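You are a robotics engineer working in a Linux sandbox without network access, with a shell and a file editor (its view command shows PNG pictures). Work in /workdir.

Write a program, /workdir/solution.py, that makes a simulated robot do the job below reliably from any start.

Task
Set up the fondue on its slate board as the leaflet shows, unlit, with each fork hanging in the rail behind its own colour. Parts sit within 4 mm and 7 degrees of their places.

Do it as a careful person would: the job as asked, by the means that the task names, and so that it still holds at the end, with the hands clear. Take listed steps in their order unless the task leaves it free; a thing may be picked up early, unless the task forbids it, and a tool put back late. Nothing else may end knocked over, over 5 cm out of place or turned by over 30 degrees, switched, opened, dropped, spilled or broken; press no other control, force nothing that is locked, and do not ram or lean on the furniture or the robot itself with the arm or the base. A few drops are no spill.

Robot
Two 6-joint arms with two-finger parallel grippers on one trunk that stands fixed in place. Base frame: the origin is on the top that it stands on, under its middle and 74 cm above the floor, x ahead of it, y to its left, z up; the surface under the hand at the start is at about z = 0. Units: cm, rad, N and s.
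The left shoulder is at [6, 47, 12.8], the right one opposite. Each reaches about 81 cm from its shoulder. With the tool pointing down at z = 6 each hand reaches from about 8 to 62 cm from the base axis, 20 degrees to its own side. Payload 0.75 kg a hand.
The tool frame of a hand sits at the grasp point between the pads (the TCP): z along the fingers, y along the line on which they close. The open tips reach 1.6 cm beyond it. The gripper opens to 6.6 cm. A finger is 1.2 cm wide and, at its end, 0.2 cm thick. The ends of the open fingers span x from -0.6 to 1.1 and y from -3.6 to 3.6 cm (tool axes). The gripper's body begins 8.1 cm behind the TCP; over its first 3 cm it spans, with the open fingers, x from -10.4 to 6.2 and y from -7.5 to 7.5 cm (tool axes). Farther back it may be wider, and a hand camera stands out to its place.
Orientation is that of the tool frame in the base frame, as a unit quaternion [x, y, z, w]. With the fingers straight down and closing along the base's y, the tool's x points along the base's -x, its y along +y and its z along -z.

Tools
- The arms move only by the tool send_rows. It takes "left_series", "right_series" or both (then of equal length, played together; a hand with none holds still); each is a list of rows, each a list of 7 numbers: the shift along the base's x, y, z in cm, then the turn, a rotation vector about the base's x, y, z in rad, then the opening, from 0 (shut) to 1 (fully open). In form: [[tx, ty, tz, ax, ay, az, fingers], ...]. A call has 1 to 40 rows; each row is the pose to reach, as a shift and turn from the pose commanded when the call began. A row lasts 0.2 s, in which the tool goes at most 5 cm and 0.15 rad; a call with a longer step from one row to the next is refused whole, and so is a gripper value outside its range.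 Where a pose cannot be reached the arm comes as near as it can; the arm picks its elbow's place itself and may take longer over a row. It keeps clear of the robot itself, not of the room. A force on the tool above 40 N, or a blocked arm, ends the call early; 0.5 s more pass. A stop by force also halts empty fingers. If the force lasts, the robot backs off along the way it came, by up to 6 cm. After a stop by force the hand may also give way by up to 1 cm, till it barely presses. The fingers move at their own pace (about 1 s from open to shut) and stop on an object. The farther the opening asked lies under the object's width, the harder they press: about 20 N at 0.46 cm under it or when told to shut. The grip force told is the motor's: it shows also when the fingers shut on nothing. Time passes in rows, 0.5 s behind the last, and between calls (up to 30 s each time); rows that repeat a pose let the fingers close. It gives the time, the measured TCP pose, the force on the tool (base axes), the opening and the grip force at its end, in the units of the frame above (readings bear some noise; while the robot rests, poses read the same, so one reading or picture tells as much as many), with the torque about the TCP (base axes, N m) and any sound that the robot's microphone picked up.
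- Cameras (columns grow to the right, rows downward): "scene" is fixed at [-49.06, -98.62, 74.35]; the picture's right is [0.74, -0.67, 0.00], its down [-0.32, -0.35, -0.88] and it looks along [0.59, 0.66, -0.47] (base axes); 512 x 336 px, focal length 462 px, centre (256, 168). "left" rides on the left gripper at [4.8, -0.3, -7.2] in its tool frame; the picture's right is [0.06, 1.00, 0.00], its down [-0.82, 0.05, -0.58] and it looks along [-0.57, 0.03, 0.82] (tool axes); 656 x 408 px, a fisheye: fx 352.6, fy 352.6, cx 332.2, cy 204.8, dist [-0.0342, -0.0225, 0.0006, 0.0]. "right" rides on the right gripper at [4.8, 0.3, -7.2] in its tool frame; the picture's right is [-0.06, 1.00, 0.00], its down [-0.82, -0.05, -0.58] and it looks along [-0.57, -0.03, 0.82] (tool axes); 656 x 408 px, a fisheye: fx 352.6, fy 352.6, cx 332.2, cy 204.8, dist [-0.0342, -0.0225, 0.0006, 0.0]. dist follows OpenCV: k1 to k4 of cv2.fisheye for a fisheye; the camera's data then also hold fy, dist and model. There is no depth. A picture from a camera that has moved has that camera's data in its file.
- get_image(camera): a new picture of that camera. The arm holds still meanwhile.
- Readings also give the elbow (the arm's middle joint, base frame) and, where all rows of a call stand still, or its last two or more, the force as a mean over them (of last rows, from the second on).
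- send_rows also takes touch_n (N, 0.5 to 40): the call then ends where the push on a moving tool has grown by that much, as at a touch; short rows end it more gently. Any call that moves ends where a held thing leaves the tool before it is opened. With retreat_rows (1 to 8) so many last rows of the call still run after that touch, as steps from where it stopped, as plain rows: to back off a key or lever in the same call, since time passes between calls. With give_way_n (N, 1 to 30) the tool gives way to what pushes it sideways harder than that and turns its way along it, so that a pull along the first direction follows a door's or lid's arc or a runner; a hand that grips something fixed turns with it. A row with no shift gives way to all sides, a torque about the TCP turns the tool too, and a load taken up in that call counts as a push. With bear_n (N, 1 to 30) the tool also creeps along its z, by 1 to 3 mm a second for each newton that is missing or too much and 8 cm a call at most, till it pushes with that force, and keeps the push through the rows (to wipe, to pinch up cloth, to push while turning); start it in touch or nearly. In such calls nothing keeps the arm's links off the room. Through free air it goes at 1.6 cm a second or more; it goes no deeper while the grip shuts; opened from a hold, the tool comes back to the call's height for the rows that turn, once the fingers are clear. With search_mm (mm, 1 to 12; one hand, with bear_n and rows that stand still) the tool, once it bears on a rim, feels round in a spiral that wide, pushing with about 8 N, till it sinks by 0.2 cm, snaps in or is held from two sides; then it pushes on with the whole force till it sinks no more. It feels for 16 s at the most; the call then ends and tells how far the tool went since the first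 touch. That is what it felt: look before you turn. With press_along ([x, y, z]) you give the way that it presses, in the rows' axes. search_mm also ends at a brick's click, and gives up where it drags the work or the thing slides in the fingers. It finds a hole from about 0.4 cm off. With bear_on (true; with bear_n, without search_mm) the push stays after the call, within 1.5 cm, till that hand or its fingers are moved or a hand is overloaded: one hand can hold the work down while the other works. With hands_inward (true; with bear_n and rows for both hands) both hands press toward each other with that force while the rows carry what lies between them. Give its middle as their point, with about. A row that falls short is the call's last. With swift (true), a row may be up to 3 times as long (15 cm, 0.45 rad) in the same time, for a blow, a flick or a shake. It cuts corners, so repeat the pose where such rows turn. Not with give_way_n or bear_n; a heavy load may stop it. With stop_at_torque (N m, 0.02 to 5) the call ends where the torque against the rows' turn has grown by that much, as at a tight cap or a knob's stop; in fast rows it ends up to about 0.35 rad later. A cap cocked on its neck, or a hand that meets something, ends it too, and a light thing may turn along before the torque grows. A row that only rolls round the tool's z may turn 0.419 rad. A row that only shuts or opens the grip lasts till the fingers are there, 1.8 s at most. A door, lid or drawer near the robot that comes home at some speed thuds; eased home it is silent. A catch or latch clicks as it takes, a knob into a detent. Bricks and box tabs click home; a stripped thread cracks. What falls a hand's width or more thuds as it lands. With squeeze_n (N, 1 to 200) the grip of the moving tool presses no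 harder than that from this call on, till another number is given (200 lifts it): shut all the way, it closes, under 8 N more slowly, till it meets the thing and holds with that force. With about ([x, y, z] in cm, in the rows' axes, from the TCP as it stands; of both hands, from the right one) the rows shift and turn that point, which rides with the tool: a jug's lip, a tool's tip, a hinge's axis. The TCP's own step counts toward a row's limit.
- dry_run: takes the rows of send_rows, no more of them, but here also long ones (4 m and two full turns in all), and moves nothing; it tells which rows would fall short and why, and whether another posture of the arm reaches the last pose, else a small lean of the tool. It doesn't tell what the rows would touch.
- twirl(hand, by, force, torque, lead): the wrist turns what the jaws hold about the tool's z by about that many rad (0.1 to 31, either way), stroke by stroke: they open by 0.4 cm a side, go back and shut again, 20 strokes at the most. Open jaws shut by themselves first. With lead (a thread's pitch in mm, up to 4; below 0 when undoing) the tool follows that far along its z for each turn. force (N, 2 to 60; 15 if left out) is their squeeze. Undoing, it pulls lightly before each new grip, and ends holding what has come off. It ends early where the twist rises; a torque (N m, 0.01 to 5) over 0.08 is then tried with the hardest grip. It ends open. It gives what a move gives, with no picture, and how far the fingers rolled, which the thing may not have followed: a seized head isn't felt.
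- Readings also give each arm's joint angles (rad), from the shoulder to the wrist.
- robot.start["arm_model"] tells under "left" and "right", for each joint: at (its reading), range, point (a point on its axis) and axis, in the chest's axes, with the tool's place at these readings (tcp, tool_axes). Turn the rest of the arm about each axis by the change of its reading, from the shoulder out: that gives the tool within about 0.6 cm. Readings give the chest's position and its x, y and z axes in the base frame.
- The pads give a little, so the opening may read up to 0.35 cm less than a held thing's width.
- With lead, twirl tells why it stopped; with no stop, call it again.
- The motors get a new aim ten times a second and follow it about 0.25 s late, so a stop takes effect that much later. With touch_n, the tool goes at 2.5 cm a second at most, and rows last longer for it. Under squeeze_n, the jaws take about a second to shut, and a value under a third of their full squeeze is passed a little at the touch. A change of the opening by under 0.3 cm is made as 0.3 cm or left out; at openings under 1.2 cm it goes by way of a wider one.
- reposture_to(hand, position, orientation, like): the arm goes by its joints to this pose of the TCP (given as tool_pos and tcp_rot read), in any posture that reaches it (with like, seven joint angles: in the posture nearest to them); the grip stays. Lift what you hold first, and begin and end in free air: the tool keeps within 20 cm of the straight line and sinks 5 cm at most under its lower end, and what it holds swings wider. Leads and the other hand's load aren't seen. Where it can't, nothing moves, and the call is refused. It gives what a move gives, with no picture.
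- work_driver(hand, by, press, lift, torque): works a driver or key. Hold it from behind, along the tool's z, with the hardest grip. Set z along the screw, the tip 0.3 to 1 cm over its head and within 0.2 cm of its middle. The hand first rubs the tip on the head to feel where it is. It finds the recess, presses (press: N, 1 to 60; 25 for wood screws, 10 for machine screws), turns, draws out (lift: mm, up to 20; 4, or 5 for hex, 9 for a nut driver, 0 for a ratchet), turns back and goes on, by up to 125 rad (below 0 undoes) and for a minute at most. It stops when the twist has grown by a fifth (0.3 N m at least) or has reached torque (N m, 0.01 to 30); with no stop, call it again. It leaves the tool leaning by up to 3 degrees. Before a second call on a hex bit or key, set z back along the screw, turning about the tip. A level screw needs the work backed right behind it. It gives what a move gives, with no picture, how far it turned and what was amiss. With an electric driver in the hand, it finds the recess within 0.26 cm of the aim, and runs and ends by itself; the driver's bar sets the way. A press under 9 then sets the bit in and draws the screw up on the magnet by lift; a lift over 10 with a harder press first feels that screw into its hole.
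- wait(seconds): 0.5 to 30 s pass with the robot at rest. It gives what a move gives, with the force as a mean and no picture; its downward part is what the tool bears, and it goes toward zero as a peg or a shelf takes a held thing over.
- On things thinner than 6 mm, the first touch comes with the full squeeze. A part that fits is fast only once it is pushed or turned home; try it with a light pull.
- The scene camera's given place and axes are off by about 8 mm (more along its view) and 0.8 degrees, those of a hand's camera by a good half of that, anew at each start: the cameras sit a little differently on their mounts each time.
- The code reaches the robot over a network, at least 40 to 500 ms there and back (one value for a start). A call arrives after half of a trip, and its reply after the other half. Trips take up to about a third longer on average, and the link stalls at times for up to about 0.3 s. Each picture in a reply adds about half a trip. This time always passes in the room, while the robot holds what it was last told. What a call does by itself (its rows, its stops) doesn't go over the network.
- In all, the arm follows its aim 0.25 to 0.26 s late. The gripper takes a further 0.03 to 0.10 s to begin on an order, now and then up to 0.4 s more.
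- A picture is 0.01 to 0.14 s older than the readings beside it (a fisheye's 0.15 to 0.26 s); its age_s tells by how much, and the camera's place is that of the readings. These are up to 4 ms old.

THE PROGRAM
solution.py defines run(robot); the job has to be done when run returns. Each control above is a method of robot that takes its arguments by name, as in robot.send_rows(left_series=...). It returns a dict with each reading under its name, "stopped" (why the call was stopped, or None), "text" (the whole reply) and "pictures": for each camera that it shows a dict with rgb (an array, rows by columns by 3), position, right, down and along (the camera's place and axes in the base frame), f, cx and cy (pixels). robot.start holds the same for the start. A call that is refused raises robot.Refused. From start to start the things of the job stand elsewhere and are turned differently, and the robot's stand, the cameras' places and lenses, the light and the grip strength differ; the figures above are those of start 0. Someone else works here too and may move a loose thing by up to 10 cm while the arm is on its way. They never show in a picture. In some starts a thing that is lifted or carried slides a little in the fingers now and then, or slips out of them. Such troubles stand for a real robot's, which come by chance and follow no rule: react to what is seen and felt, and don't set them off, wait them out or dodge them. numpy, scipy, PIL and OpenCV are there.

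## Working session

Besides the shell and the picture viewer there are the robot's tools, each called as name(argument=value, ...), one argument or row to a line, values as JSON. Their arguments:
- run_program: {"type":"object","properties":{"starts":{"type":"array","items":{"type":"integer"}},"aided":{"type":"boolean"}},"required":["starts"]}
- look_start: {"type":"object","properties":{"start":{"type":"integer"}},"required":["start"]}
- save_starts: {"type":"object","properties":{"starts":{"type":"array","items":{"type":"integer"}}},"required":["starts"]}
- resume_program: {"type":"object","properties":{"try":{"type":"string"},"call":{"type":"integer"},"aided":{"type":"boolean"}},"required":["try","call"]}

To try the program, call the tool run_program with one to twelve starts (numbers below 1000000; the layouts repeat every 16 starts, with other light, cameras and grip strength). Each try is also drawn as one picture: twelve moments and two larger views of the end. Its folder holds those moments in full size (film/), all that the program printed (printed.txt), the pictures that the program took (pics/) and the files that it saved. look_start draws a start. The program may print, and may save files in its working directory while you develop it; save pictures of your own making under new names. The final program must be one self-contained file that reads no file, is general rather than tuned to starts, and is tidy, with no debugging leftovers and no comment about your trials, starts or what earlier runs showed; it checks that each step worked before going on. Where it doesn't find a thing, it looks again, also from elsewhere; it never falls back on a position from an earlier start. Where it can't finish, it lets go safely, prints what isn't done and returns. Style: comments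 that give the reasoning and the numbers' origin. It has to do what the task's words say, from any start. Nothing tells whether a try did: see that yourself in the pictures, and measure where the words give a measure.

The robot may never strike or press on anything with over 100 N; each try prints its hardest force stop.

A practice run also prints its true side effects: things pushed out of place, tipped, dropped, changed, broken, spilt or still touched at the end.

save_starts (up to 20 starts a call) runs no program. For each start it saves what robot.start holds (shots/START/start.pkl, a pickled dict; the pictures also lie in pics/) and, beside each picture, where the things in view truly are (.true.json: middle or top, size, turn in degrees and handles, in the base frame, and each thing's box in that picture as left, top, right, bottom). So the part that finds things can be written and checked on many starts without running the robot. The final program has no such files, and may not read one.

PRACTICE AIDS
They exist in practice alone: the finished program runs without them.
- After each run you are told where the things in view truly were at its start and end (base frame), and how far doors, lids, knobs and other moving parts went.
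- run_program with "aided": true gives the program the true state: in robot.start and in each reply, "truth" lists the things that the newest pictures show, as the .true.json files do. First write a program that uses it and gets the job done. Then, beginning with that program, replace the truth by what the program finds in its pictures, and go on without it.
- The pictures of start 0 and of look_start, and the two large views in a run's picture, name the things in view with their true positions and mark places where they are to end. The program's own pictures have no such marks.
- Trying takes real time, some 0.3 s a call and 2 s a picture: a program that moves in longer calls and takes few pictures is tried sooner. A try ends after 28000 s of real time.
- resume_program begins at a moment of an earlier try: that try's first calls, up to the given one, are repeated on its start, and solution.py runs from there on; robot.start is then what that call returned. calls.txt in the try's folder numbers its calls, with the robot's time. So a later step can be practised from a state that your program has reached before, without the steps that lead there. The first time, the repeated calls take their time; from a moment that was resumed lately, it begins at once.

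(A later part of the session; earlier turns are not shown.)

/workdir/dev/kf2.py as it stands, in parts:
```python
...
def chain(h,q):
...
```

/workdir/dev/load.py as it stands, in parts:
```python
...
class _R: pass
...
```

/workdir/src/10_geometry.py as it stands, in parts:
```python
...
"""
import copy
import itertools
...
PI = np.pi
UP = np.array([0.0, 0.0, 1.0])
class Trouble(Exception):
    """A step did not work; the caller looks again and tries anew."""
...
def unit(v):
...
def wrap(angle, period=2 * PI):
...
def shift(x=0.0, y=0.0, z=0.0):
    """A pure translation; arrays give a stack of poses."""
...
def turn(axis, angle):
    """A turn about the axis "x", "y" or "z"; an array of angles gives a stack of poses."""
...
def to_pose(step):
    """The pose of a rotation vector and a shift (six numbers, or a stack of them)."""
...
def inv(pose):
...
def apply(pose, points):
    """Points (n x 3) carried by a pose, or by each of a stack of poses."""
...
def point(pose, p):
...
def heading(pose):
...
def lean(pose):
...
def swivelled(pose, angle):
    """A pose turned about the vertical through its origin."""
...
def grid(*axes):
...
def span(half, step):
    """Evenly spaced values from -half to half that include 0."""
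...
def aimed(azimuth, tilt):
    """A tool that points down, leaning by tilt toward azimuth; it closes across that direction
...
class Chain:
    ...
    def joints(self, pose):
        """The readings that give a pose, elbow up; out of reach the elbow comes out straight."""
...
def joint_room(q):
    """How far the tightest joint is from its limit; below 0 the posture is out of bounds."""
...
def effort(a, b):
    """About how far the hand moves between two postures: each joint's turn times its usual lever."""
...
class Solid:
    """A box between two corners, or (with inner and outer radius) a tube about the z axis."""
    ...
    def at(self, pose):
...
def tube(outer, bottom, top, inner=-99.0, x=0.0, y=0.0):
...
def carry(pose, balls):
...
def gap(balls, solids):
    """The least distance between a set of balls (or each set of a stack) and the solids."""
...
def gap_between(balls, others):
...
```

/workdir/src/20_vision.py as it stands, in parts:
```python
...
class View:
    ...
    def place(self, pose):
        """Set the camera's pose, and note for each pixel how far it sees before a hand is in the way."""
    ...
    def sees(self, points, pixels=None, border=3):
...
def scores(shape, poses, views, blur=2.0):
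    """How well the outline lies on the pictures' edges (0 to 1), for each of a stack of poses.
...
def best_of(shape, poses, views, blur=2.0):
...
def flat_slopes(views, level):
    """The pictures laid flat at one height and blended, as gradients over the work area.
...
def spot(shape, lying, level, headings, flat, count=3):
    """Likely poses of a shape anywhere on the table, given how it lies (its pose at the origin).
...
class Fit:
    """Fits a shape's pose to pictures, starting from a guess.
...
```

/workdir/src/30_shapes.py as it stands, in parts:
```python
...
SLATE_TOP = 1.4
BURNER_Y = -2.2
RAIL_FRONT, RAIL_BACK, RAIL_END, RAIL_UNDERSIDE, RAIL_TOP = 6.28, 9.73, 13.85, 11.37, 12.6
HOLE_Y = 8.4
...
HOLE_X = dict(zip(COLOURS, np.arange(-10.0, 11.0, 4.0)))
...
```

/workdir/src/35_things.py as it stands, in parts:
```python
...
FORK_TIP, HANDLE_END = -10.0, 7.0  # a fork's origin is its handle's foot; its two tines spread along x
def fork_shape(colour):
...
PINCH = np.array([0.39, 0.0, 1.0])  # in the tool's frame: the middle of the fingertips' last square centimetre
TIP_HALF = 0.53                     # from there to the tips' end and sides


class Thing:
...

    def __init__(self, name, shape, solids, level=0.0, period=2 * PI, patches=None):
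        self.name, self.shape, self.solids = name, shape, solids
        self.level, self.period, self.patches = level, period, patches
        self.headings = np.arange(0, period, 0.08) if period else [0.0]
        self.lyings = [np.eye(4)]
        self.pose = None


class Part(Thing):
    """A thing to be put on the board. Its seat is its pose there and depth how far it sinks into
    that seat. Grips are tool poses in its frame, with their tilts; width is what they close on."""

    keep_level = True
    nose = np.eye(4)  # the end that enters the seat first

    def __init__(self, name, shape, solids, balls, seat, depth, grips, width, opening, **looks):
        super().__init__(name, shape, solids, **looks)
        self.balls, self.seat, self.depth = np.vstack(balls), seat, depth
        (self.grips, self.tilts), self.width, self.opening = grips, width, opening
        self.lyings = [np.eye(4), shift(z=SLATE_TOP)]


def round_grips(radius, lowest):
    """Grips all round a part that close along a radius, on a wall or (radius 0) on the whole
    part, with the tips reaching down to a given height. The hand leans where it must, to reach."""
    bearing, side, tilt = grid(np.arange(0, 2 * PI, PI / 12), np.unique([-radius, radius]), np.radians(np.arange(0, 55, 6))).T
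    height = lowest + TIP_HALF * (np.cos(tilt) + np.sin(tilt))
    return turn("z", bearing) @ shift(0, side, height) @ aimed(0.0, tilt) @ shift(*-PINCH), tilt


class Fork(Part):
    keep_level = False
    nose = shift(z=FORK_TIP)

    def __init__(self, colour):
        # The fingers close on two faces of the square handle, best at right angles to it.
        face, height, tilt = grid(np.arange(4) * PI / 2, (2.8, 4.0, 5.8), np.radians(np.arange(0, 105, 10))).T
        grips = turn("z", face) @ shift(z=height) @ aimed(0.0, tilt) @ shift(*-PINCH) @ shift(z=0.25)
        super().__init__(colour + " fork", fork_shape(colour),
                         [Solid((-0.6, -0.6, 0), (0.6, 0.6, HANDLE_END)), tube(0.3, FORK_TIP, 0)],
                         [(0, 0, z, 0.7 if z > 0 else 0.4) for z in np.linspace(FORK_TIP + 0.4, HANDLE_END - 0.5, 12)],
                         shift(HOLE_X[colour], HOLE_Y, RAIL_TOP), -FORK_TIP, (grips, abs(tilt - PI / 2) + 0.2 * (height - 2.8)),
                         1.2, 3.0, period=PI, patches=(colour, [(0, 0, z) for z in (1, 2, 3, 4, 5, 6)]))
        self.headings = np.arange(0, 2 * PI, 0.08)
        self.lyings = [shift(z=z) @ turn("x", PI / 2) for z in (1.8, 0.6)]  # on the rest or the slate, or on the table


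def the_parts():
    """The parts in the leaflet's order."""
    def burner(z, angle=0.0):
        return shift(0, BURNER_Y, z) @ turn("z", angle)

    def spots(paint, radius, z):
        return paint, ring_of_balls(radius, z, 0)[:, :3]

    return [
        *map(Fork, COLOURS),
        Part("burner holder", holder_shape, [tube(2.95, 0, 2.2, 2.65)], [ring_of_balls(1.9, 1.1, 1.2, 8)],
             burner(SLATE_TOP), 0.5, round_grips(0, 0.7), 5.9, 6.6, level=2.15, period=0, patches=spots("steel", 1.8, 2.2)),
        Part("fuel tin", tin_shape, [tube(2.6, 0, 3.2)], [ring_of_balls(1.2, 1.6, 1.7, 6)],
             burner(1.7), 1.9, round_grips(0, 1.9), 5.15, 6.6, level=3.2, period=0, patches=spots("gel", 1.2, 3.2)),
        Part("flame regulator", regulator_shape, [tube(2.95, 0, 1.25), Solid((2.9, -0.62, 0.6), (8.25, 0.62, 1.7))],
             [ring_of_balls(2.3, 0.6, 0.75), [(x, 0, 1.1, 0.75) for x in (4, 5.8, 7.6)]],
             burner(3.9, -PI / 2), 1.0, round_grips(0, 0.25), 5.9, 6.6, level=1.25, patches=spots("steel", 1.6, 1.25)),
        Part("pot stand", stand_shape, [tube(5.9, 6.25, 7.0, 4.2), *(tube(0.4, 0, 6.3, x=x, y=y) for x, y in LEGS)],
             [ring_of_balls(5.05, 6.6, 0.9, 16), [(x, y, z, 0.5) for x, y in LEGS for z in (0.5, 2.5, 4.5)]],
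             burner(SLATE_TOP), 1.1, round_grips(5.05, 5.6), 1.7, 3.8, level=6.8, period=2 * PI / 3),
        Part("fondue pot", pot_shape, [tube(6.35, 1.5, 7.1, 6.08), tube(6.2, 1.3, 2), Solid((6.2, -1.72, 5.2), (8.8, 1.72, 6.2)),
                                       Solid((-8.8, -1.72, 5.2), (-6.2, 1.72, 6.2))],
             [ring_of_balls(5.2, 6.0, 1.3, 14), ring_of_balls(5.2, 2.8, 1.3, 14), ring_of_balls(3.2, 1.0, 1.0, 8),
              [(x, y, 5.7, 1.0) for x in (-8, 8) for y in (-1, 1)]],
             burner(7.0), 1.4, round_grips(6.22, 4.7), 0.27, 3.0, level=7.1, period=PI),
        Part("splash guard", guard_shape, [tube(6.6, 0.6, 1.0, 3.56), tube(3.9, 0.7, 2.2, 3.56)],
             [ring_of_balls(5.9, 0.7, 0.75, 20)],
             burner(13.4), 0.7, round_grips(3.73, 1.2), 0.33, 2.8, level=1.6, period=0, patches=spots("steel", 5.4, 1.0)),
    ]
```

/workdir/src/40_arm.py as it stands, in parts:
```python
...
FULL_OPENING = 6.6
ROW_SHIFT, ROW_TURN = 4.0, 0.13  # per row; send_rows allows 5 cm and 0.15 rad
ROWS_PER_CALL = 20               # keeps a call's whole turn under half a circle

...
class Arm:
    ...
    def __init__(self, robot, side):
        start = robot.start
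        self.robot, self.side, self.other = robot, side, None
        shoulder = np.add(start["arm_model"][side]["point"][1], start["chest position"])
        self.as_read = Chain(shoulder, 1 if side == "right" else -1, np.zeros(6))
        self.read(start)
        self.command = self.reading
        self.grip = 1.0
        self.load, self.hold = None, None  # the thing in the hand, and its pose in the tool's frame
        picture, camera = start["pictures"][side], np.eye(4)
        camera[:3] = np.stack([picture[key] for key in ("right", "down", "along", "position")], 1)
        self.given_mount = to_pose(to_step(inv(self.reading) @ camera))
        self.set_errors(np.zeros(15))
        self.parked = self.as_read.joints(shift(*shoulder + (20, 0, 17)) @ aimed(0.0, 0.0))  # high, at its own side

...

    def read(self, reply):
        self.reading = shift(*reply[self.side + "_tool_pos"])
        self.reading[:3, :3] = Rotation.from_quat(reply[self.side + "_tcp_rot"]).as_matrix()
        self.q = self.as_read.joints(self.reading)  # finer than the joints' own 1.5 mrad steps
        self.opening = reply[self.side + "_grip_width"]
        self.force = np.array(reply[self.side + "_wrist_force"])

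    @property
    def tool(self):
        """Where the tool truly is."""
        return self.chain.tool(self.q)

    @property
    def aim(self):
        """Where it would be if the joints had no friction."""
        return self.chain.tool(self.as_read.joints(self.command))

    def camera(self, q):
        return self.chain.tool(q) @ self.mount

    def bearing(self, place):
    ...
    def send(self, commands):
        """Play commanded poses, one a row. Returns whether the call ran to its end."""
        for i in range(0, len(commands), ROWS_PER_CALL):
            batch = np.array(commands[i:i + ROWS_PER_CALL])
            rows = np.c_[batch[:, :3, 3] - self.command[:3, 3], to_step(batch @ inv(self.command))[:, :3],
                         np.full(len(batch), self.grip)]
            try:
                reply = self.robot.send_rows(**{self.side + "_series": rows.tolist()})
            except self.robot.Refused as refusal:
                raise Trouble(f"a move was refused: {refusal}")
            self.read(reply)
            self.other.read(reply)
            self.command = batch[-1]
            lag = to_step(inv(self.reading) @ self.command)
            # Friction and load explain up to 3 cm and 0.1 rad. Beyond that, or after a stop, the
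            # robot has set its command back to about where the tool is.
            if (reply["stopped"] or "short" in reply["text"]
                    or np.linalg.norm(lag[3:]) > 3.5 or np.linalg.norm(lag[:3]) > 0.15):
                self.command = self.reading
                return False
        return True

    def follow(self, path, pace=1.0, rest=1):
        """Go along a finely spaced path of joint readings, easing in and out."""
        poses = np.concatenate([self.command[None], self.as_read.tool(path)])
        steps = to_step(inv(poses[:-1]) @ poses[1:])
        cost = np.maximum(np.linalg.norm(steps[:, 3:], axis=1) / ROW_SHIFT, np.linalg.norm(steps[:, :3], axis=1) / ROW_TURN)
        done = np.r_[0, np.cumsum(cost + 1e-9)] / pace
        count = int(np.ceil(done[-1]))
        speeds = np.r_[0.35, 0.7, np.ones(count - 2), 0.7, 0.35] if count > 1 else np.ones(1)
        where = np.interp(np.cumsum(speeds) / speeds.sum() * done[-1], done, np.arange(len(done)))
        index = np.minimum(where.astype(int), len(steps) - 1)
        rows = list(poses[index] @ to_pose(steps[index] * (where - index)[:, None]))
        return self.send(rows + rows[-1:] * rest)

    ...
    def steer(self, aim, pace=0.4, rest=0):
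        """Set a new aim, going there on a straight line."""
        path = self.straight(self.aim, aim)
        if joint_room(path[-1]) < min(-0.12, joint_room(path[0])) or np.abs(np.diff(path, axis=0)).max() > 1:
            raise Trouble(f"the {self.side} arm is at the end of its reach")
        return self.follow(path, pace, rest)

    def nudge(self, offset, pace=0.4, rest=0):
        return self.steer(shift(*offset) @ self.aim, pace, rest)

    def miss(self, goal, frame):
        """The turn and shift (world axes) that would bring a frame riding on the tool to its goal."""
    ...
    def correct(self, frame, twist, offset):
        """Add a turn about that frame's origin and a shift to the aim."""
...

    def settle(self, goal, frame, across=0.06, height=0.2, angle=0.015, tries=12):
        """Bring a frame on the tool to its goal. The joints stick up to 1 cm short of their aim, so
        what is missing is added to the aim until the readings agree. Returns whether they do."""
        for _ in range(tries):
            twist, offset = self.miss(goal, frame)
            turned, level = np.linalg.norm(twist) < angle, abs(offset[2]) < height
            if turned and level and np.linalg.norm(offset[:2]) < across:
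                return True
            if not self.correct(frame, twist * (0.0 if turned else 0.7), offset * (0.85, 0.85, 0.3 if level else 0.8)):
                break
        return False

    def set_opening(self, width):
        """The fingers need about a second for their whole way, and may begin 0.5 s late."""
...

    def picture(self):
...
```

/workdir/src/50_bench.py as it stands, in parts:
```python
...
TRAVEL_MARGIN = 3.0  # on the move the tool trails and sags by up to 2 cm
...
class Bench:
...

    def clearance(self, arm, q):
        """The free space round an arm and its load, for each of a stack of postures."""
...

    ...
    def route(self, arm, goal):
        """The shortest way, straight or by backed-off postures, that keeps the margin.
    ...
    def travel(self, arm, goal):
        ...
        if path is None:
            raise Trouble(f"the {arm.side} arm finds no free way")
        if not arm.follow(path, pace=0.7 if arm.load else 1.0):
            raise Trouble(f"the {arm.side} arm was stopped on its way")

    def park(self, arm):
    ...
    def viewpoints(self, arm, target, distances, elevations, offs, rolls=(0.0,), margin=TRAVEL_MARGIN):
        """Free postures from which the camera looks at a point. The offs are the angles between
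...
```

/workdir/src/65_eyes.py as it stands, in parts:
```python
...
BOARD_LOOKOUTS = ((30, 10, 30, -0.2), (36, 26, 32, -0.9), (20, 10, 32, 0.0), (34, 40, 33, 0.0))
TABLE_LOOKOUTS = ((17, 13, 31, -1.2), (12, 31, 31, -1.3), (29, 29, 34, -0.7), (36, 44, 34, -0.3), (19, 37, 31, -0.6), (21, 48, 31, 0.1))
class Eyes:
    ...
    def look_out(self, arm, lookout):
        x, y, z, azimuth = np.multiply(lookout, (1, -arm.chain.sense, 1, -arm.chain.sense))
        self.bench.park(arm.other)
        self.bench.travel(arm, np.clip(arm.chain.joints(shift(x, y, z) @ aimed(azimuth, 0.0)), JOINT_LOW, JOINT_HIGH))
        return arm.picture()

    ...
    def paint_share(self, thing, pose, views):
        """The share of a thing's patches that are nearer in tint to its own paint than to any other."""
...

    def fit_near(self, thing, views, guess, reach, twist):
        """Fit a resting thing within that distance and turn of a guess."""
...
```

```bash
cd /workdir && python3 - <<'E'
p='src/35_things.py'; s=open(p).read()
old=s[s.index('class Part(Thing)'):s.index('def the_parts')]
new='''class Part(Thing):
    """A thing to be put on the board. Its seat is its pose there, and depth how far it sinks into
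    that seat. Grips are tool poses in its frame, each with a cost; width is what they close on."""

    keep_level = True
    nose = np.eye(4)  # the end that enters the seat first
    grip_step = 1     # the grips may be turned to every so many of the BEARINGS

    def __init__(self, name, shape, solids, balls, seat, depth, grips, width, opening, **looks):
        super().__init__(name, shape, solids, **looks)
        self.balls, self.seat, self.depth = np.vstack(balls), seat, depth
        (self.grips, self.grip_costs), self.width, self.opening = grips, width, opening
        self.lyings = [np.eye(4), shift(z=SLATE_TOP)]


def round_grips(radius, lowest):
    """Grips that close along a radius, on a wall or (radius 0) on the whole part, with the tips
    reaching down to a given height. The hand leans only as far as it must to reach."""
    side, tilt = grid(np.unique([-radius, radius]), np.radians(np.arange(0, 55, 6))).T
    height = lowest + TIP_HALF * (np.cos(tilt) + np.sin(tilt))
    return shift(0, side, height) @ aimed(0.0, tilt) @ shift(*-PINCH), 2 * tilt ** 2


def fork_grips():
    """Grips on two faces of the square handle: best at right angles to it and low, near the fork's middle."""
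    height, tilt = grid((2.6, 4.0, 5.6), np.radians(np.arange(0, 105, 10))).T
    return shift(z=height) @ aimed(0.0, tilt) @ shift(*-PINCH + 0.3 * UP), 0.7 * abs(tilt - PI / 2) + 0.15 * height


class Fork(Part):
    keep_level = False
    nose = shift(z=FORK_TIP)
    grip_step = len(BEARINGS) // 4

    def __init__(self, colour):
        super().__init__(colour + " fork", fork_shape(colour),
                         [Solid((-0.6, -0.6, 0), (0.6, 0.6, HANDLE_END)), tube(0.3, FORK_TIP, 0)],
                         [(0, 0, z, 0.7 if z > 0 else 0.4) for z in np.linspace(FORK_TIP + 0.4, HANDLE_END - 0.5, 12)],
                         shift(HOLE_X[colour], HOLE_Y, RAIL_TOP), -FORK_TIP, fork_grips(), 1.2, 3.0,
                         period=PI, patches=(colour, [(0, 0, z) for z in (1, 2, 3, 4, 5, 6)]))
        self.headings = np.arange(0, 2 * PI, 0.08)
        self.lyings = [shift(z=z) @ turn("x", PI / 2) for z in (1.8, 0.6)]  # on the rest or the slate, or on the table


'''
s=s.replace(old,new)
s=s.replace("from there to the tips' end and sides\n","from there to the tips' end and sides\nBEARINGS = np.arange(24) * PI / 12  # from which a hand may come at a part\n")
open(p,'w').write(s)

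p='src/40_arm.py'; s=open(p).read()
s=s.replace('''        self.read(start)
        self.command = self.reading
        self.grip = 1.0
        self.load, self.hold = None, None  # the thing in the hand, and its pose in the tool's frame
''','''        self.load, self.hold = None, None  # the thing in the hand, and its pose in the tool's frame
        self.read(start)
        self.command, self.grip = self.reading, 1.0
''')
s=s.replace('''        self.force = np.array(reply[self.side + "_wrist_force"])
''','''        if self.load:
            self.load.pose = self.tool @ self.hold
''')
s=s.replace('''    def camera(self, q):''','''    @property
    def lag(self):
        """How far the tool stands above its aim. Friction makes up to 1 cm of it, the rest is a push."""
        return self.reading[2, 3] - self.command[2, 3]

    def camera(self, q):''')
s=s.replace('''                self.command = self.reading
                return False
        return True
''','''                self.command = self.reading
                raise Trouble(f"the {self.side} arm was stopped")
            if self.load and self.opening < self.held_width - min(0.45, 0.6 * self.load.width):
                raise Trouble(f"the {self.load.name} has slipped")
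''')
s=s.replace('''"""Play commanded poses, one a row. Returns whether the call ran to its end."""''','''"""Play commanded poses, one a row."""''')
s=s.replace("return self.send(rows + rows[-1:] * rest)","self.send(rows + rows[-1:] * rest)").replace("return self.follow(path, pace, rest)","self.follow(path, pace, rest)").replace("return self.steer(","self.steer(")
old=s[s.index('    def settle('):s.index('    def set_opening')]
new='''    def settle(self, goal, frame=np.eye(4), across=0.06, height=0.2, angle=0.015, tries=12):
        """Bring a frame on the tool to its goal. The joints stick up to 1 cm short of their aim, so
        what is missing is added to the aim until the readings agree. Returns whether they do."""
        for _ in range(tries):
            twist, offset = self.miss(goal, frame)
            turned, level = np.linalg.norm(twist) < angle, abs(offset[2]) < height
            if turned and level and np.linalg.norm(offset[:2]) < across:
                return True
            if self.lag > BLOCKED_LAG and offset[2] < 0:
                break
            self.correct(frame, twist * (0.0 if turned else 0.7), offset * (0.85, 0.85, 0.3 if level else 0.85))
        return False

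    def glide(self, start, goal, steps, frame=np.eye(4)):
        """Go along a line in steps, each of which also makes up for the error of the one before."""
        for waypoint in np.linspace(start, goal, steps + 1)[1:]:
            twist, offset = self.miss(waypoint, frame)
            if self.lag > BLOCKED_LAG and offset[2] < 0:
                raise Trouble(f"the {self.side} hand has come down on something")
            self.correct(frame, 0.6 * twist, offset)

'''
s=s.replace(old,new)
s=s.replace("ROWS_PER_CALL = 20 ","BLOCKED_LAG = 1.9                # twice as much as friction holds a sinking hand back\nROWS_PER_CALL = 20 ")
open(p,'w').write(s)

p='src/50_bench.py'; s=open(p).read()
s=s.replace('''        if not arm.follow(path, pace=0.7 if arm.load else 1.0):
            raise Trouble(f"the {arm.side} arm was stopped on its way")
''','''        arm.follow(path, pace=0.7 if arm.load else 1.0)
''')
s=s.replace('''    def clearance(self''','''    def exposed(self, thing, pose):
        """A thing's shape less the samples that other things hide, found by probing along the sight lines."""
        solids = [solid.at(t.pose) for t in self.things for solid in t.solids
                  if t is not thing and t.pose is not None and np.linalg.norm((t.pose - pose)[:2, 3]) < 25]
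        ranges = np.geomspace(0.5, 14, 24)[:, None]

        def shape(eye):
            outline = thing.shape(eye)
            places = apply(pose, outline[:, :3])
            rays = np.c_[unit(point(pose, eye) - places), np.full(len(places), 0.05)]
            return outline[gap(np.pad(places, ((0, 0), (0, 1)))[:, None] + rays[:, None] * ranges, solids) > 0]
        return shape

    def clearance(self''')
open(p,'w').write(s)

p='src/65_eyes.py'; s=open(p).read()
old=s[s.index('    def fit_near('):]
new='''    def fit_near(self, thing, views, guess, reach, twist, rise=0.02, tip=0.005):
        """Fit a resting thing within that distance and turn of a guess; rise and tip are the doubts
        about its height and its lean. The fit's credit (0 to 1) says how sure it is."""
        shape, steps = self.bench.exposed(thing, guess), span(reach, max(0.1, reach / 10))
        stacks = [shift(*grid(steps, steps).T) @ swivelled(guess, a) for a in span(twist if thing.period else 0, 0.05)]
        start = np.concatenate(stacks)[np.argmax([scores(shape, poses, views) for poses in stacks])]
        fit = Fit(shape, start, views, (tip, tip, 0.1 if thing.period else 1e-4, 0.5, 0.5, rise))
        fit.credit = fit.match * min(self.paint_share(thing, fit.pose, views) / 0.6, 1) * min(fit.count / 40, 1)
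        return fit

    def search(self, thing, views, flats):
        """Look for a thing anywhere in these pictures, and note its pose if it is there."""
        thing.pose = None
        for lying in thing.lyings:
            level, fits = round(thing.level + lying[2, 3], 2), []
            if level not in flats:
                flats[level] = flat_slopes(views, level)
            for guess in spot(thing.shape, lying, level, thing.headings, flats[level], 8):
                edges = apply(guess, thing.shape(point(inv(guess), (0, 0, 500)))[:, :3])
                merit = [view.sees(edges).mean() / np.linalg.norm(view.eye - edges.mean(0)) for view in views]
                near = [views[i] for i in np.argsort(merit)[::-1][:2]]
                if len(fits) == 3 or self.paint_share(thing, guess, near) < 0.3:
                    continue
                if thing.period and thing.level > 5:  # legs and lugs lie below the level that was searched
                    turns = [swivelled(guess, a) for a in np.arange(0, thing.period, 0.06)]
                    guess = max(turns, key=lambda pose: scores(thing.shape, pose[None], near)[0])
                fits.append(self.fit_near(thing, near, guess, 5.0 if thing is self.bench.leaflet else 0.4, 0.05))
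            best = max(fits, key=lambda fit: fit.credit, default=None)
            if best and best.credit > thing.least_credit:
                thing.pose = best.pose
                return True
        return False

    def survey(self, things):
        """Look over the whole table for these things; for what is still missing, look again from elsewhere."""
        views = []
        for lookouts in (TABLE_LOOKOUTS, BOARD_LOOKOUTS):
            views += [self.look_out(arm, lookout) for arm in self.bench.arms for lookout in lookouts]
            flats = {}
            things = [thing for thing in things if not self.search(thing, views, flats)]
            if not things:
                break

    def confirm(self, part, view):
        """Measure a part from close by before it is gripped: someone may have moved it."""
        hanging = isinstance(part, Fork) and lean(part.pose) < 0.5
        fit = self.fit_near(part, [view], part.pose, 1.0, 0.1, rise=0.15, tip=0.03 if hanging else 0.005)
        if fit.credit < 0.5:
            self.search(part, [view], {})
            raise Trouble(f"the {part.name} is not where it was")
        part.pose = fit.pose

    def register(self, view):
        """Correct a picture's pose by the board in it, which takes out the calibration's last millimetre."""
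        board = self.bench.board
        fit = Fit(self.bench.exposed(board, board.pose), board.pose, [view], (0.003,) * 3 + (0.12,) * 3)
        if fit.count > 40 and fit.match > 0.45:
            view.place(board.pose @ inv(fit.pose) @ view.pose)
        view.board_fit = fit
        return view

    def look_at(self, arm, targets, distance, elevation, off, keep_clear=None, earlier=()):
        """Take a picture of some points (aiming at the first) with as nearly that distance, elevation
        and place in the picture as can be had, and from another side than the earlier pictures."""
        bench = self.bench
        arm.grip, arm.opening = 1.0, FULL_OPENING
        q = bench.viewpoints(arm, targets[0], distance * np.array([1, 1.25, 1.6, 2.0]), elevation + span(0.3, 0.3), (off, off + 0.25))
        if keep_clear is not None:
            q = q[gap_between(arm.balls(q), keep_clear) > TRAVEL_MARGIN]
        eyes = arm.camera(q)[:, :3, 3]
        sight = unit(eyes - targets[0])
        cost = (np.linalg.norm(eyes - targets[0], axis=1) / distance + abs(np.arcsin(sight[:, 2]) - elevation)
                + effort(q, arm.q) / 300)
        for view in earlier:
            cost += 2 * (unit(sight[:, :2]) @ unit((view.eye - targets[0])[:2])) ** 4
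        solids, other = bench.solids([arm.other.load]), arm.other.balls(arm.other.q, loaded=False)
        for target in targets:
            probes = np.pad(target + (eyes - target)[:, None] * np.linspace(0.1, 0.9, 16)[:, None], ((0, 0), (0, 0), (0, 1)))
            cost += 3 / len(targets) * (np.minimum(gap(probes, solids), gap_between(probes, other)) < 0.3)
        for i in np.argsort(cost)[:5]:
            path = bench.route(arm, q[i])
            if path is not None:
                arm.follow(path, rest=2)
                return self.register(arm.picture())
        return None

    def measure_hold(self, arm, views):
        """Find how the load sits in the hand. The pads fix it along their closing line (the tool's y),
        but it may have slid across that line or swung about it."""
        part = arm.load
        shape, pinch = self.bench.exposed(part, part.pose), arm.tool @ shift(*PINCH)
        fits = []
        for swing, slide in ((0.06, 0.2), (0.4, 1.0)):
            steps = grid(span(swing / 3, 0.03), span(swing, 0.02), [0], span(slide, 0.2), [0], span(slide / 2, 0.2))
            start = best_of(shape, pinch @ to_pose(steps) @ inv(pinch) @ part.pose, views)
            fits.append(Fit(shape, start, views, (0.05, 0.05, 0.03 if part.period else 1e-4, 0.3, 0.3, 0.3)))
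            if fits[-1].match > 0.65:
                break
        fit = max(fits, key=lambda f: f.match)
        if fit.match < 0.4:
            raise Trouble(f"the {part.name} is not seen in the hand")
        part.pose, arm.hold = fit.pose, inv(arm.tool) @ fit.pose
        return fit


'''
s=s.replace(old,new)
s=s.replace('''        self.bench.park(arm.other)
        self.bench.travel(arm, np.clip''','''        self.bench.park(arm.other)
        arm.grip = 1.0
        self.bench.travel(arm, np.clip''')
open(p,'w').write(s)
p='src/35_things.py'; s=open(p).read()
s=s.replace("patches=None):","patches=None, least_credit=0.5):").replace("self.level, self.period, self.patches = level, period, patches","self.level, self.period, self.patches, self.least_credit = level, period, patches, least_credit")
s=s.replace('patches=spots("steel", 1.8, 2.2))','patches=spots("steel", 1.8, 2.2), least_credit=0.72)').replace('patches=spots("steel", 5.4, 1.0))','patches=spots("steel", 5.4, 1.0), least_credit=0.65)').replace("(1, 2, 3, 4, 5, 6)]))","(1, 2, 3, 4, 5, 6)]), least_credit=0.62)")
open(p,'w').write(s)
E
cat > src/70_planning.py <<'E'
# ---------------------------------------------------------------------------------------------
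# Choosing the arm and the grip
# ---------------------------------------------------------------------------------------------

NEAR, FAR = 3.5, 7.5  # a hand stops this far short of its grip: tips just over the part, and all of it in view
HOVER = 3.5           # a load is carried this high over what it has to clear
Move = collections.namedtuple("Move", "cost arm grip goal")


def site_costs(bench, arm, part, pose, depth):
    """The cost of taking or leaving a part at a pose where it sits that deep, for each bearing (rows)
    and grip (columns). It grows as joints near their limits and as the hand nears other things."""
    tools = (pose @ turn("z", BEARINGS)[:, None] @ part.grips).reshape(-1, 4, 4)
    stops = [tools, tools @ shift(z=-NEAR), tools @ shift(z=-FAR), shift(z=(depth + HOVER) / 2) @ tools, shift(z=depth + HOVER) @ tools]
    q = arm.chain.joints(np.stack(stops, 1))
    room = joint_room(q).min(1)
    usable = np.flatnonzero((room > 0) & (np.ptp(q, axis=1).max(1) < 1.5))
    costs = np.full(len(tools), np.inf)
    if len(usable):
        balls = arm.balls(q[usable], part.opening, loaded=False)
        slim = balls[0, 0, :, 3] < 1  # the fingers' ends, which have to go close to things
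        others = bench.solids([part])
        tips = np.minimum(gap(balls[:, :, slim], others).min(1), gap(balls[:, :3, slim], [s.at(pose) for s in part.solids]).min(1))
        bulk = np.minimum(gap(balls[:, :, ~slim], others).min(1), 1.5 + gap(balls[:, :3, ~slim], [s.at(pose) for s in part.solids]).min(1))
        costs[usable] = np.where((tips > -0.25) & (bulk > 0.6), 0.25 / (room[usable] + 0.08) + 2 / np.clip(bulk, 0.6, 3) ** 2, np.inf)
    return costs.reshape(len(BEARINGS), -1) + part.grip_costs / 2


class Site:
    """A place where a part is or may be left."""

    def __init__(self, bench, part, pose, depth):
        self.part, self.pose, self.depth = part, pose, depth
        self.costs = {arm: site_costs(bench, arm, part, pose, depth) for arm in bench.arms}

    def move_to(self, there, turns, turned=0):
        """The cheapest move to another site. The part starts turned by so many of the BEARINGS,
        and may end turned by any of turns."""
        part, best = self.part, Move(np.inf, None, None, None)
        for (arm, costs), k in itertools.product(self.costs.items(), turns):
            total = (np.roll(costs, -turned, 0) + np.roll(there.costs[arm], -k, 0))[::part.grip_step]
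            b, g = np.unravel_index(total.argmin(), total.shape)
            if total[b, g] < best.cost:
                best = Move(total[b, g], arm, turn("z", BEARINGS[b * part.grip_step]) @ part.grips[g], there.pose @ turn("z", BEARINGS[k]))
        return best


def depth_at(bench, part, pose):
    """How far a part has to rise from there to come free."""
    x, y, z = point(inv(bench.board.pose), pose[:3, 3])
    sunk = z > RAIL_TOP - 1 if isinstance(part, Fork) else np.hypot(x, y - BURNER_Y) < 2
    return part.depth if sunk else 0.0


def stopovers(bench, part):
    """Where a part can be left for a change of grip or of hands: a fork in any free hole of the
    rail, anything else on a free spot of the table."""
    others = bench.solids([part])[1:]
    if isinstance(part, Fork):
        poses = [bench.board.pose @ shift(x, HOLE_Y, RAIL_TOP) for x in HOLE_X.values()]
        return [pose for pose in poses if gap(carry(pose, part.balls[-3:]), others) > 1]
    places = grid(np.arange(14, 44, 3.0), span(30, 3.0))
    poses = shift(*places[np.argsort(np.hypot(*(places - (22, 0)).T))].T)
    spun = np.vstack(carry(turn("z", BEARINGS[::3]), part.balls))
    poses = np.concatenate([shift(*part.pose[:2, 3])[None], poses])
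    return poses[gap(carry(poses, spun), others) > 1.5][:4]


def plan(bench, part, thorough=True):
    """The next move for a part: straight to its seat where one grip serves both ends, else to a stopover."""
    here = Site(bench, part, part.pose, depth_at(bench, part, part.pose))
    home = Site(bench, part, bench.board.pose @ part.seat, part.depth)
    alike = range(0, len(BEARINGS), max(1, round(part.period / BEARINGS[1])))
    best = here.move_to(home, alike)
    if best.cost > 6:
        for pose in stopovers(bench, part):
            between = Site(bench, part, pose, depth_at(bench, part, pose))
            for k in range(len(BEARINGS)):
                first = here.move_to(between, [k])
                cost = first.cost + between.move_to(home, alike, k).cost + 1
                if cost < best.cost:
                    best = first._replace(cost=cost)
    return best


E
cat > dev/t_plan.py <<'E'
exec(open('dev/load.py').read())
def layout(s,jit=None):
    r=_R(); r.start=pickle.load(open(f'shots/{s}/start.pkl','rb')); b=Bench(r); b.unexplored=[]
    T={'leaflet':shift(66,-30)@turn('z',-PI/2)}
    for c in('scene','left','right'):
        for t in json.load(open(f'shots/{s}/pics/000_{c}.true.json'))['things']: T[t['name']]=shift(*t['centre'][:2])@turn('z',np.radians(t['yaw']))
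    T['board']=T['fondue board']
    if jit is not None:
        T['board']=shift(*jit.uniform(-2,2,2))@T['board']@turn('z',jit.uniform(-.08,.08))
        for n in('flame regulator','pot stand','fondue pot'): T[n]=T[n]@turn('z',jit.uniform(0,7))
    T['flame regulator']=T['flame regulator']@shift(x=-2.65); T['leaflet']=T['leaflet']@shift(y=-9.65)
    for c,x in zip(('yellow','blue','purple','red','white','green'),np.arange(-10.5,11,4.2)): T[c+' fork']=T['fork rest']@shift(x,.2,1.8)@turn('z',PI)@turn('x',PI/2)
    for t in b.things: t.pose=T[t.name]
    for a in b.arms: a.q=a.parked
    return b
if __name__=='__main__':
  for s in eval(sys.argv[1]):
    b=layout(s); t0=time.time(); out=[]
    forks=sorted(b.parts[:6],key=lambda f:-np.linalg.norm((b.board.pose@f.seat)[:3,3]-b.arms[1].chain.shoulder))
    for p in forks+b.parts[6:]:
        txt=p.name.split()[0 if isinstance(p,Fork) else -1][:4]+':'
        for i in range(3):
            m=plan(b,p)
            if m.arm is None: txt+='NONE'; break
            p.pose=m.goal; loc=inv(b.board.pose)@m.goal
            txt+=f'{m.arm.side[0].upper()}{m.cost:.1f}t{180-np.degrees(lean(m.grip)):.0f}'
            e=inv(p.seat)@loc
            if np.linalg.norm(e[:3,3])<.1 and (not p.period or abs(wrap(heading(e),p.period))<.01): break
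            txt+=f'>({loc[0,3]:.0f},{np.degrees(heading(loc)):.0f})'
        p.pose=b.board.pose@p.seat; out.append(txt)
    print(s,f'{time.time()-t0:.0f}s',*out)
E
export OMP_NUM_THREADS=1; python3 dev/t_plan.py "range(8)" > tmp/o1 & python3 dev/t_plan.py "range(8,16)" > tmp/o2; wait; cat tmp/o1 tmp/o2
```

```text
Traceback (most recent call last):
  File "/workdir/dev/t_plan.py", line 1, in <module>
    exec(open('dev/load.py').read())
    ~~~~^^^^^^^^^^^^^^^^^^^^^^^^^^^^
  File "<string>", line 2, in <module>
  File "<string>", line 1354, in <module>
NameError: name 'collections' is not defined. Did you forget to import 'collections'?
Traceback (most recent call last):
  File "/workdir/dev/t_plan.py", line 1, in <module>
    exec(open('dev/load.py').read())
    ~~~~^^^^^^^^^^^^^^^^^^^^^^^^^^^^
  File "<string>", line 2, in <module>
  File "<string>", line 1354, in <module>
NameError: name 'collections' is not defined. Did you forget to import 'collections'?
```

```bash
cd /workdir && sed -i 's/^import copy/import collections\nimport copy/' src/10_geometry.py; wc -l src/*; export OMP_NUM_THREADS=1; python3 dev/t_plan.py "range(8)" > tmp/o1 & python3 dev/t_plan.py "range(8,16)" > tmp/o2; wait; cat tmp/o1 tmp/o2
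```

```text
  226 src/10_geometry.py
  241 src/20_vision.py
  165 src/30_shapes.py
  173 src/35_things.py
  181 src/40_arm.py
  114 src/50_bench.py
   84 src/60_calibration.py
  164 src/65_eyes.py
   85 src/70_planning.py
 1433 total
0 8s red:R5.8t90>(2,180)L1.9t80 yell:R6.7t90>(2,180)L2.9t90 gree:R4.1t90 blue:R3.5t90 whit:R2.6t90 purp:R2.5t90 hold:L1.4t12 tin:L1.3t12 regu:R1.7t18 stan:L1.1t6 pot:L1.2t12 guar:L1.3t18
1 7s red:R5.9t90>(-2,180)L2.1t80 yell:R3.7t90 gree:R3.5t90 blue:R3.4t90 whit:R2.6t90 purp:R2.6t90 hold:R1.4t12 tin:R1.3t12 regu:L1.8t18 stan:L1.4t18 pot:L1.6t18 guar:L1.7t24
2 10s purp:R6.2t90>(-10,180)L2.5t70 whit:R6.0t90>(-10,180)L2.3t60 blue:R3.7t90 gree:R2.7t90 yell:R2.6t90 red:R2.7t90 hold:L3.7t6>(-28,-28)R1.6t18 tin:R1.6t18 regu:R1.7t18 stan:L2.4t30 pot:L2.8t30 guar:L2.5t36
3 9s red:R5.6t90>(2,180)L1.9t80 yell:NONE gree:R3.6t90 blue:R3.4t90 whit:R2.5t90 purp:R2.5t90 hold:L1.3t12 tin:L1.2t12 regu:R1.4t12 stan:L1.2t0 pot:L1.2t12 guar:L1.3t12
4 5s red:R2.7t90 yell:R3.3t90 gree:R3.3t90 blue:R3.4t90 whit:R2.6t90 purp:R2.8t90 hold:R1.3t12 tin:R1.6t12 regu:R1.3t12 stan:R1.7t24 pot:L2.3t36 guar:L2.5t36
5 10s red:R5.6t90>(6,180)L2.0t80 yell:NONE gree:R3.9t90 blue:R3.5t90 whit:R2.6t90 purp:R2.5t90 hold:L1.3t0 tin:L1.2t0 regu:L1.5t12 stan:L1.1t6 pot:L1.1t6 guar:L1.2t12
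6 6s red:R4.3t100 yell:R3.6t90 gree:R3.4t90 blue:R3.4t90 whit:R2.6t90 purp:R2.7t90 hold:L1.5t18 tin:R1.2t12 regu:R1.4t12 stan:L1.3t12 pot:L1.5t18 guar:L1.6t24
7 11s red:R5.7t90>(6,180)L2.0t80 yell:R6.7t90>(6,180)L2.9t90 gree:R6.6t90>(6,180)L2.9t90 blue:R3.6t90 whit:R2.7t90 purp:R2.5t90 hold:L1.2t12 tin:L1.2t0 regu:L1.4t12 stan:L1.1t6 pot:L1.1t6 guar:L1.2t12
8 7s purp:R6.5t90>(-10,180)L2.8t70 whit:R6.2t90>(-10,180)L2.5t60 blue:R5.0t100 gree:R2.9t90 yell:R2.7t90 red:R2.7t90 hold:L4.1t48 tin:R1.8t24 regu:R2.5t30 stan:L2.3t30 pot:L2.6t36 guar:L2.6t42
9 9s red:R5.8t80>(10,-105)L2.0t80 yell:R6.7t90>(6,180)L3.0t90 gree:R6.8t90>(6,180)L3.0t90 blue:R3.7t90 whit:R2.7t90 purp:R2.6t90 hold:L1.3t12 tin:L1.4t12 regu:L1.5t0 stan:L1.1t6 pot:L2.1t24 guar:L1.2t12
10 7s red:R5.9t90>(-2,180)L2.1t80 yell:R3.6t90 gree:R3.5t90 blue:R3.3t90 whit:R2.6t90 purp:R2.6t90 hold:R1.4t12 tin:R1.3t12 regu:R1.4t12 stan:L1.4t18 pot:L1.5t18 guar:L1.8t24
11 10s red:R5.7t90>(2,180)L1.9t80 yell:R6.4t90>(10,180)R2.8t70 gree:R3.7t90 blue:R3.4t90 whit:R2.6t90 purp:R2.5t90 hold:L1.3t12 tin:L1.3t12 regu:R1.6t12 stan:L1.1t6 pot:L1.2t6 guar:L1.4t12
12 7s red:R2.8t90 yell:R3.4t90 gree:R3.3t90 blue:R3.4t90 whit:R2.7t90 purp:R2.8t90 hold:R1.3t0 tin:R1.1t0 regu:R1.3t0 stan:L1.6t24 pot:L1.9t24 guar:L1.9t30
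13 8s red:R5.9t90>(6,0)R2.3t60 yell:R5.8t90>(6,0)R2.2t50 gree:R5.0t70 blue:R3.6t80 whit:R2.6t90 purp:R2.6t90 hold:L1.7t18 tin:L1.5t18 regu:L2.7t18 stan:L1.4t18 pot:L1.7t18 guar:L1.8t30
14 7s red:R5.8t90>(-2,180)L2.0t80 yell:R4.3t90 gree:R3.6t90 blue:R3.4t90 whit:R2.6t90 purp:R2.6t90 hold:R1.4t12 tin:R1.4t12 regu:R1.5t12 stan:L1.2t12 pot:L1.4t12 guar:L1.5t24
15 7s red:R4.4t70 yell:R3.3t90 gree:R3.4t90 blue:R3.4t90 whit:R2.7t90 purp:R2.8t90 hold:L1.4t12 tin:L1.3t12 regu:R3.8t0>(27,-87)L1.5t12 stan:L1.1t6 pot:L1.2t12 guar:L1.4t18
```

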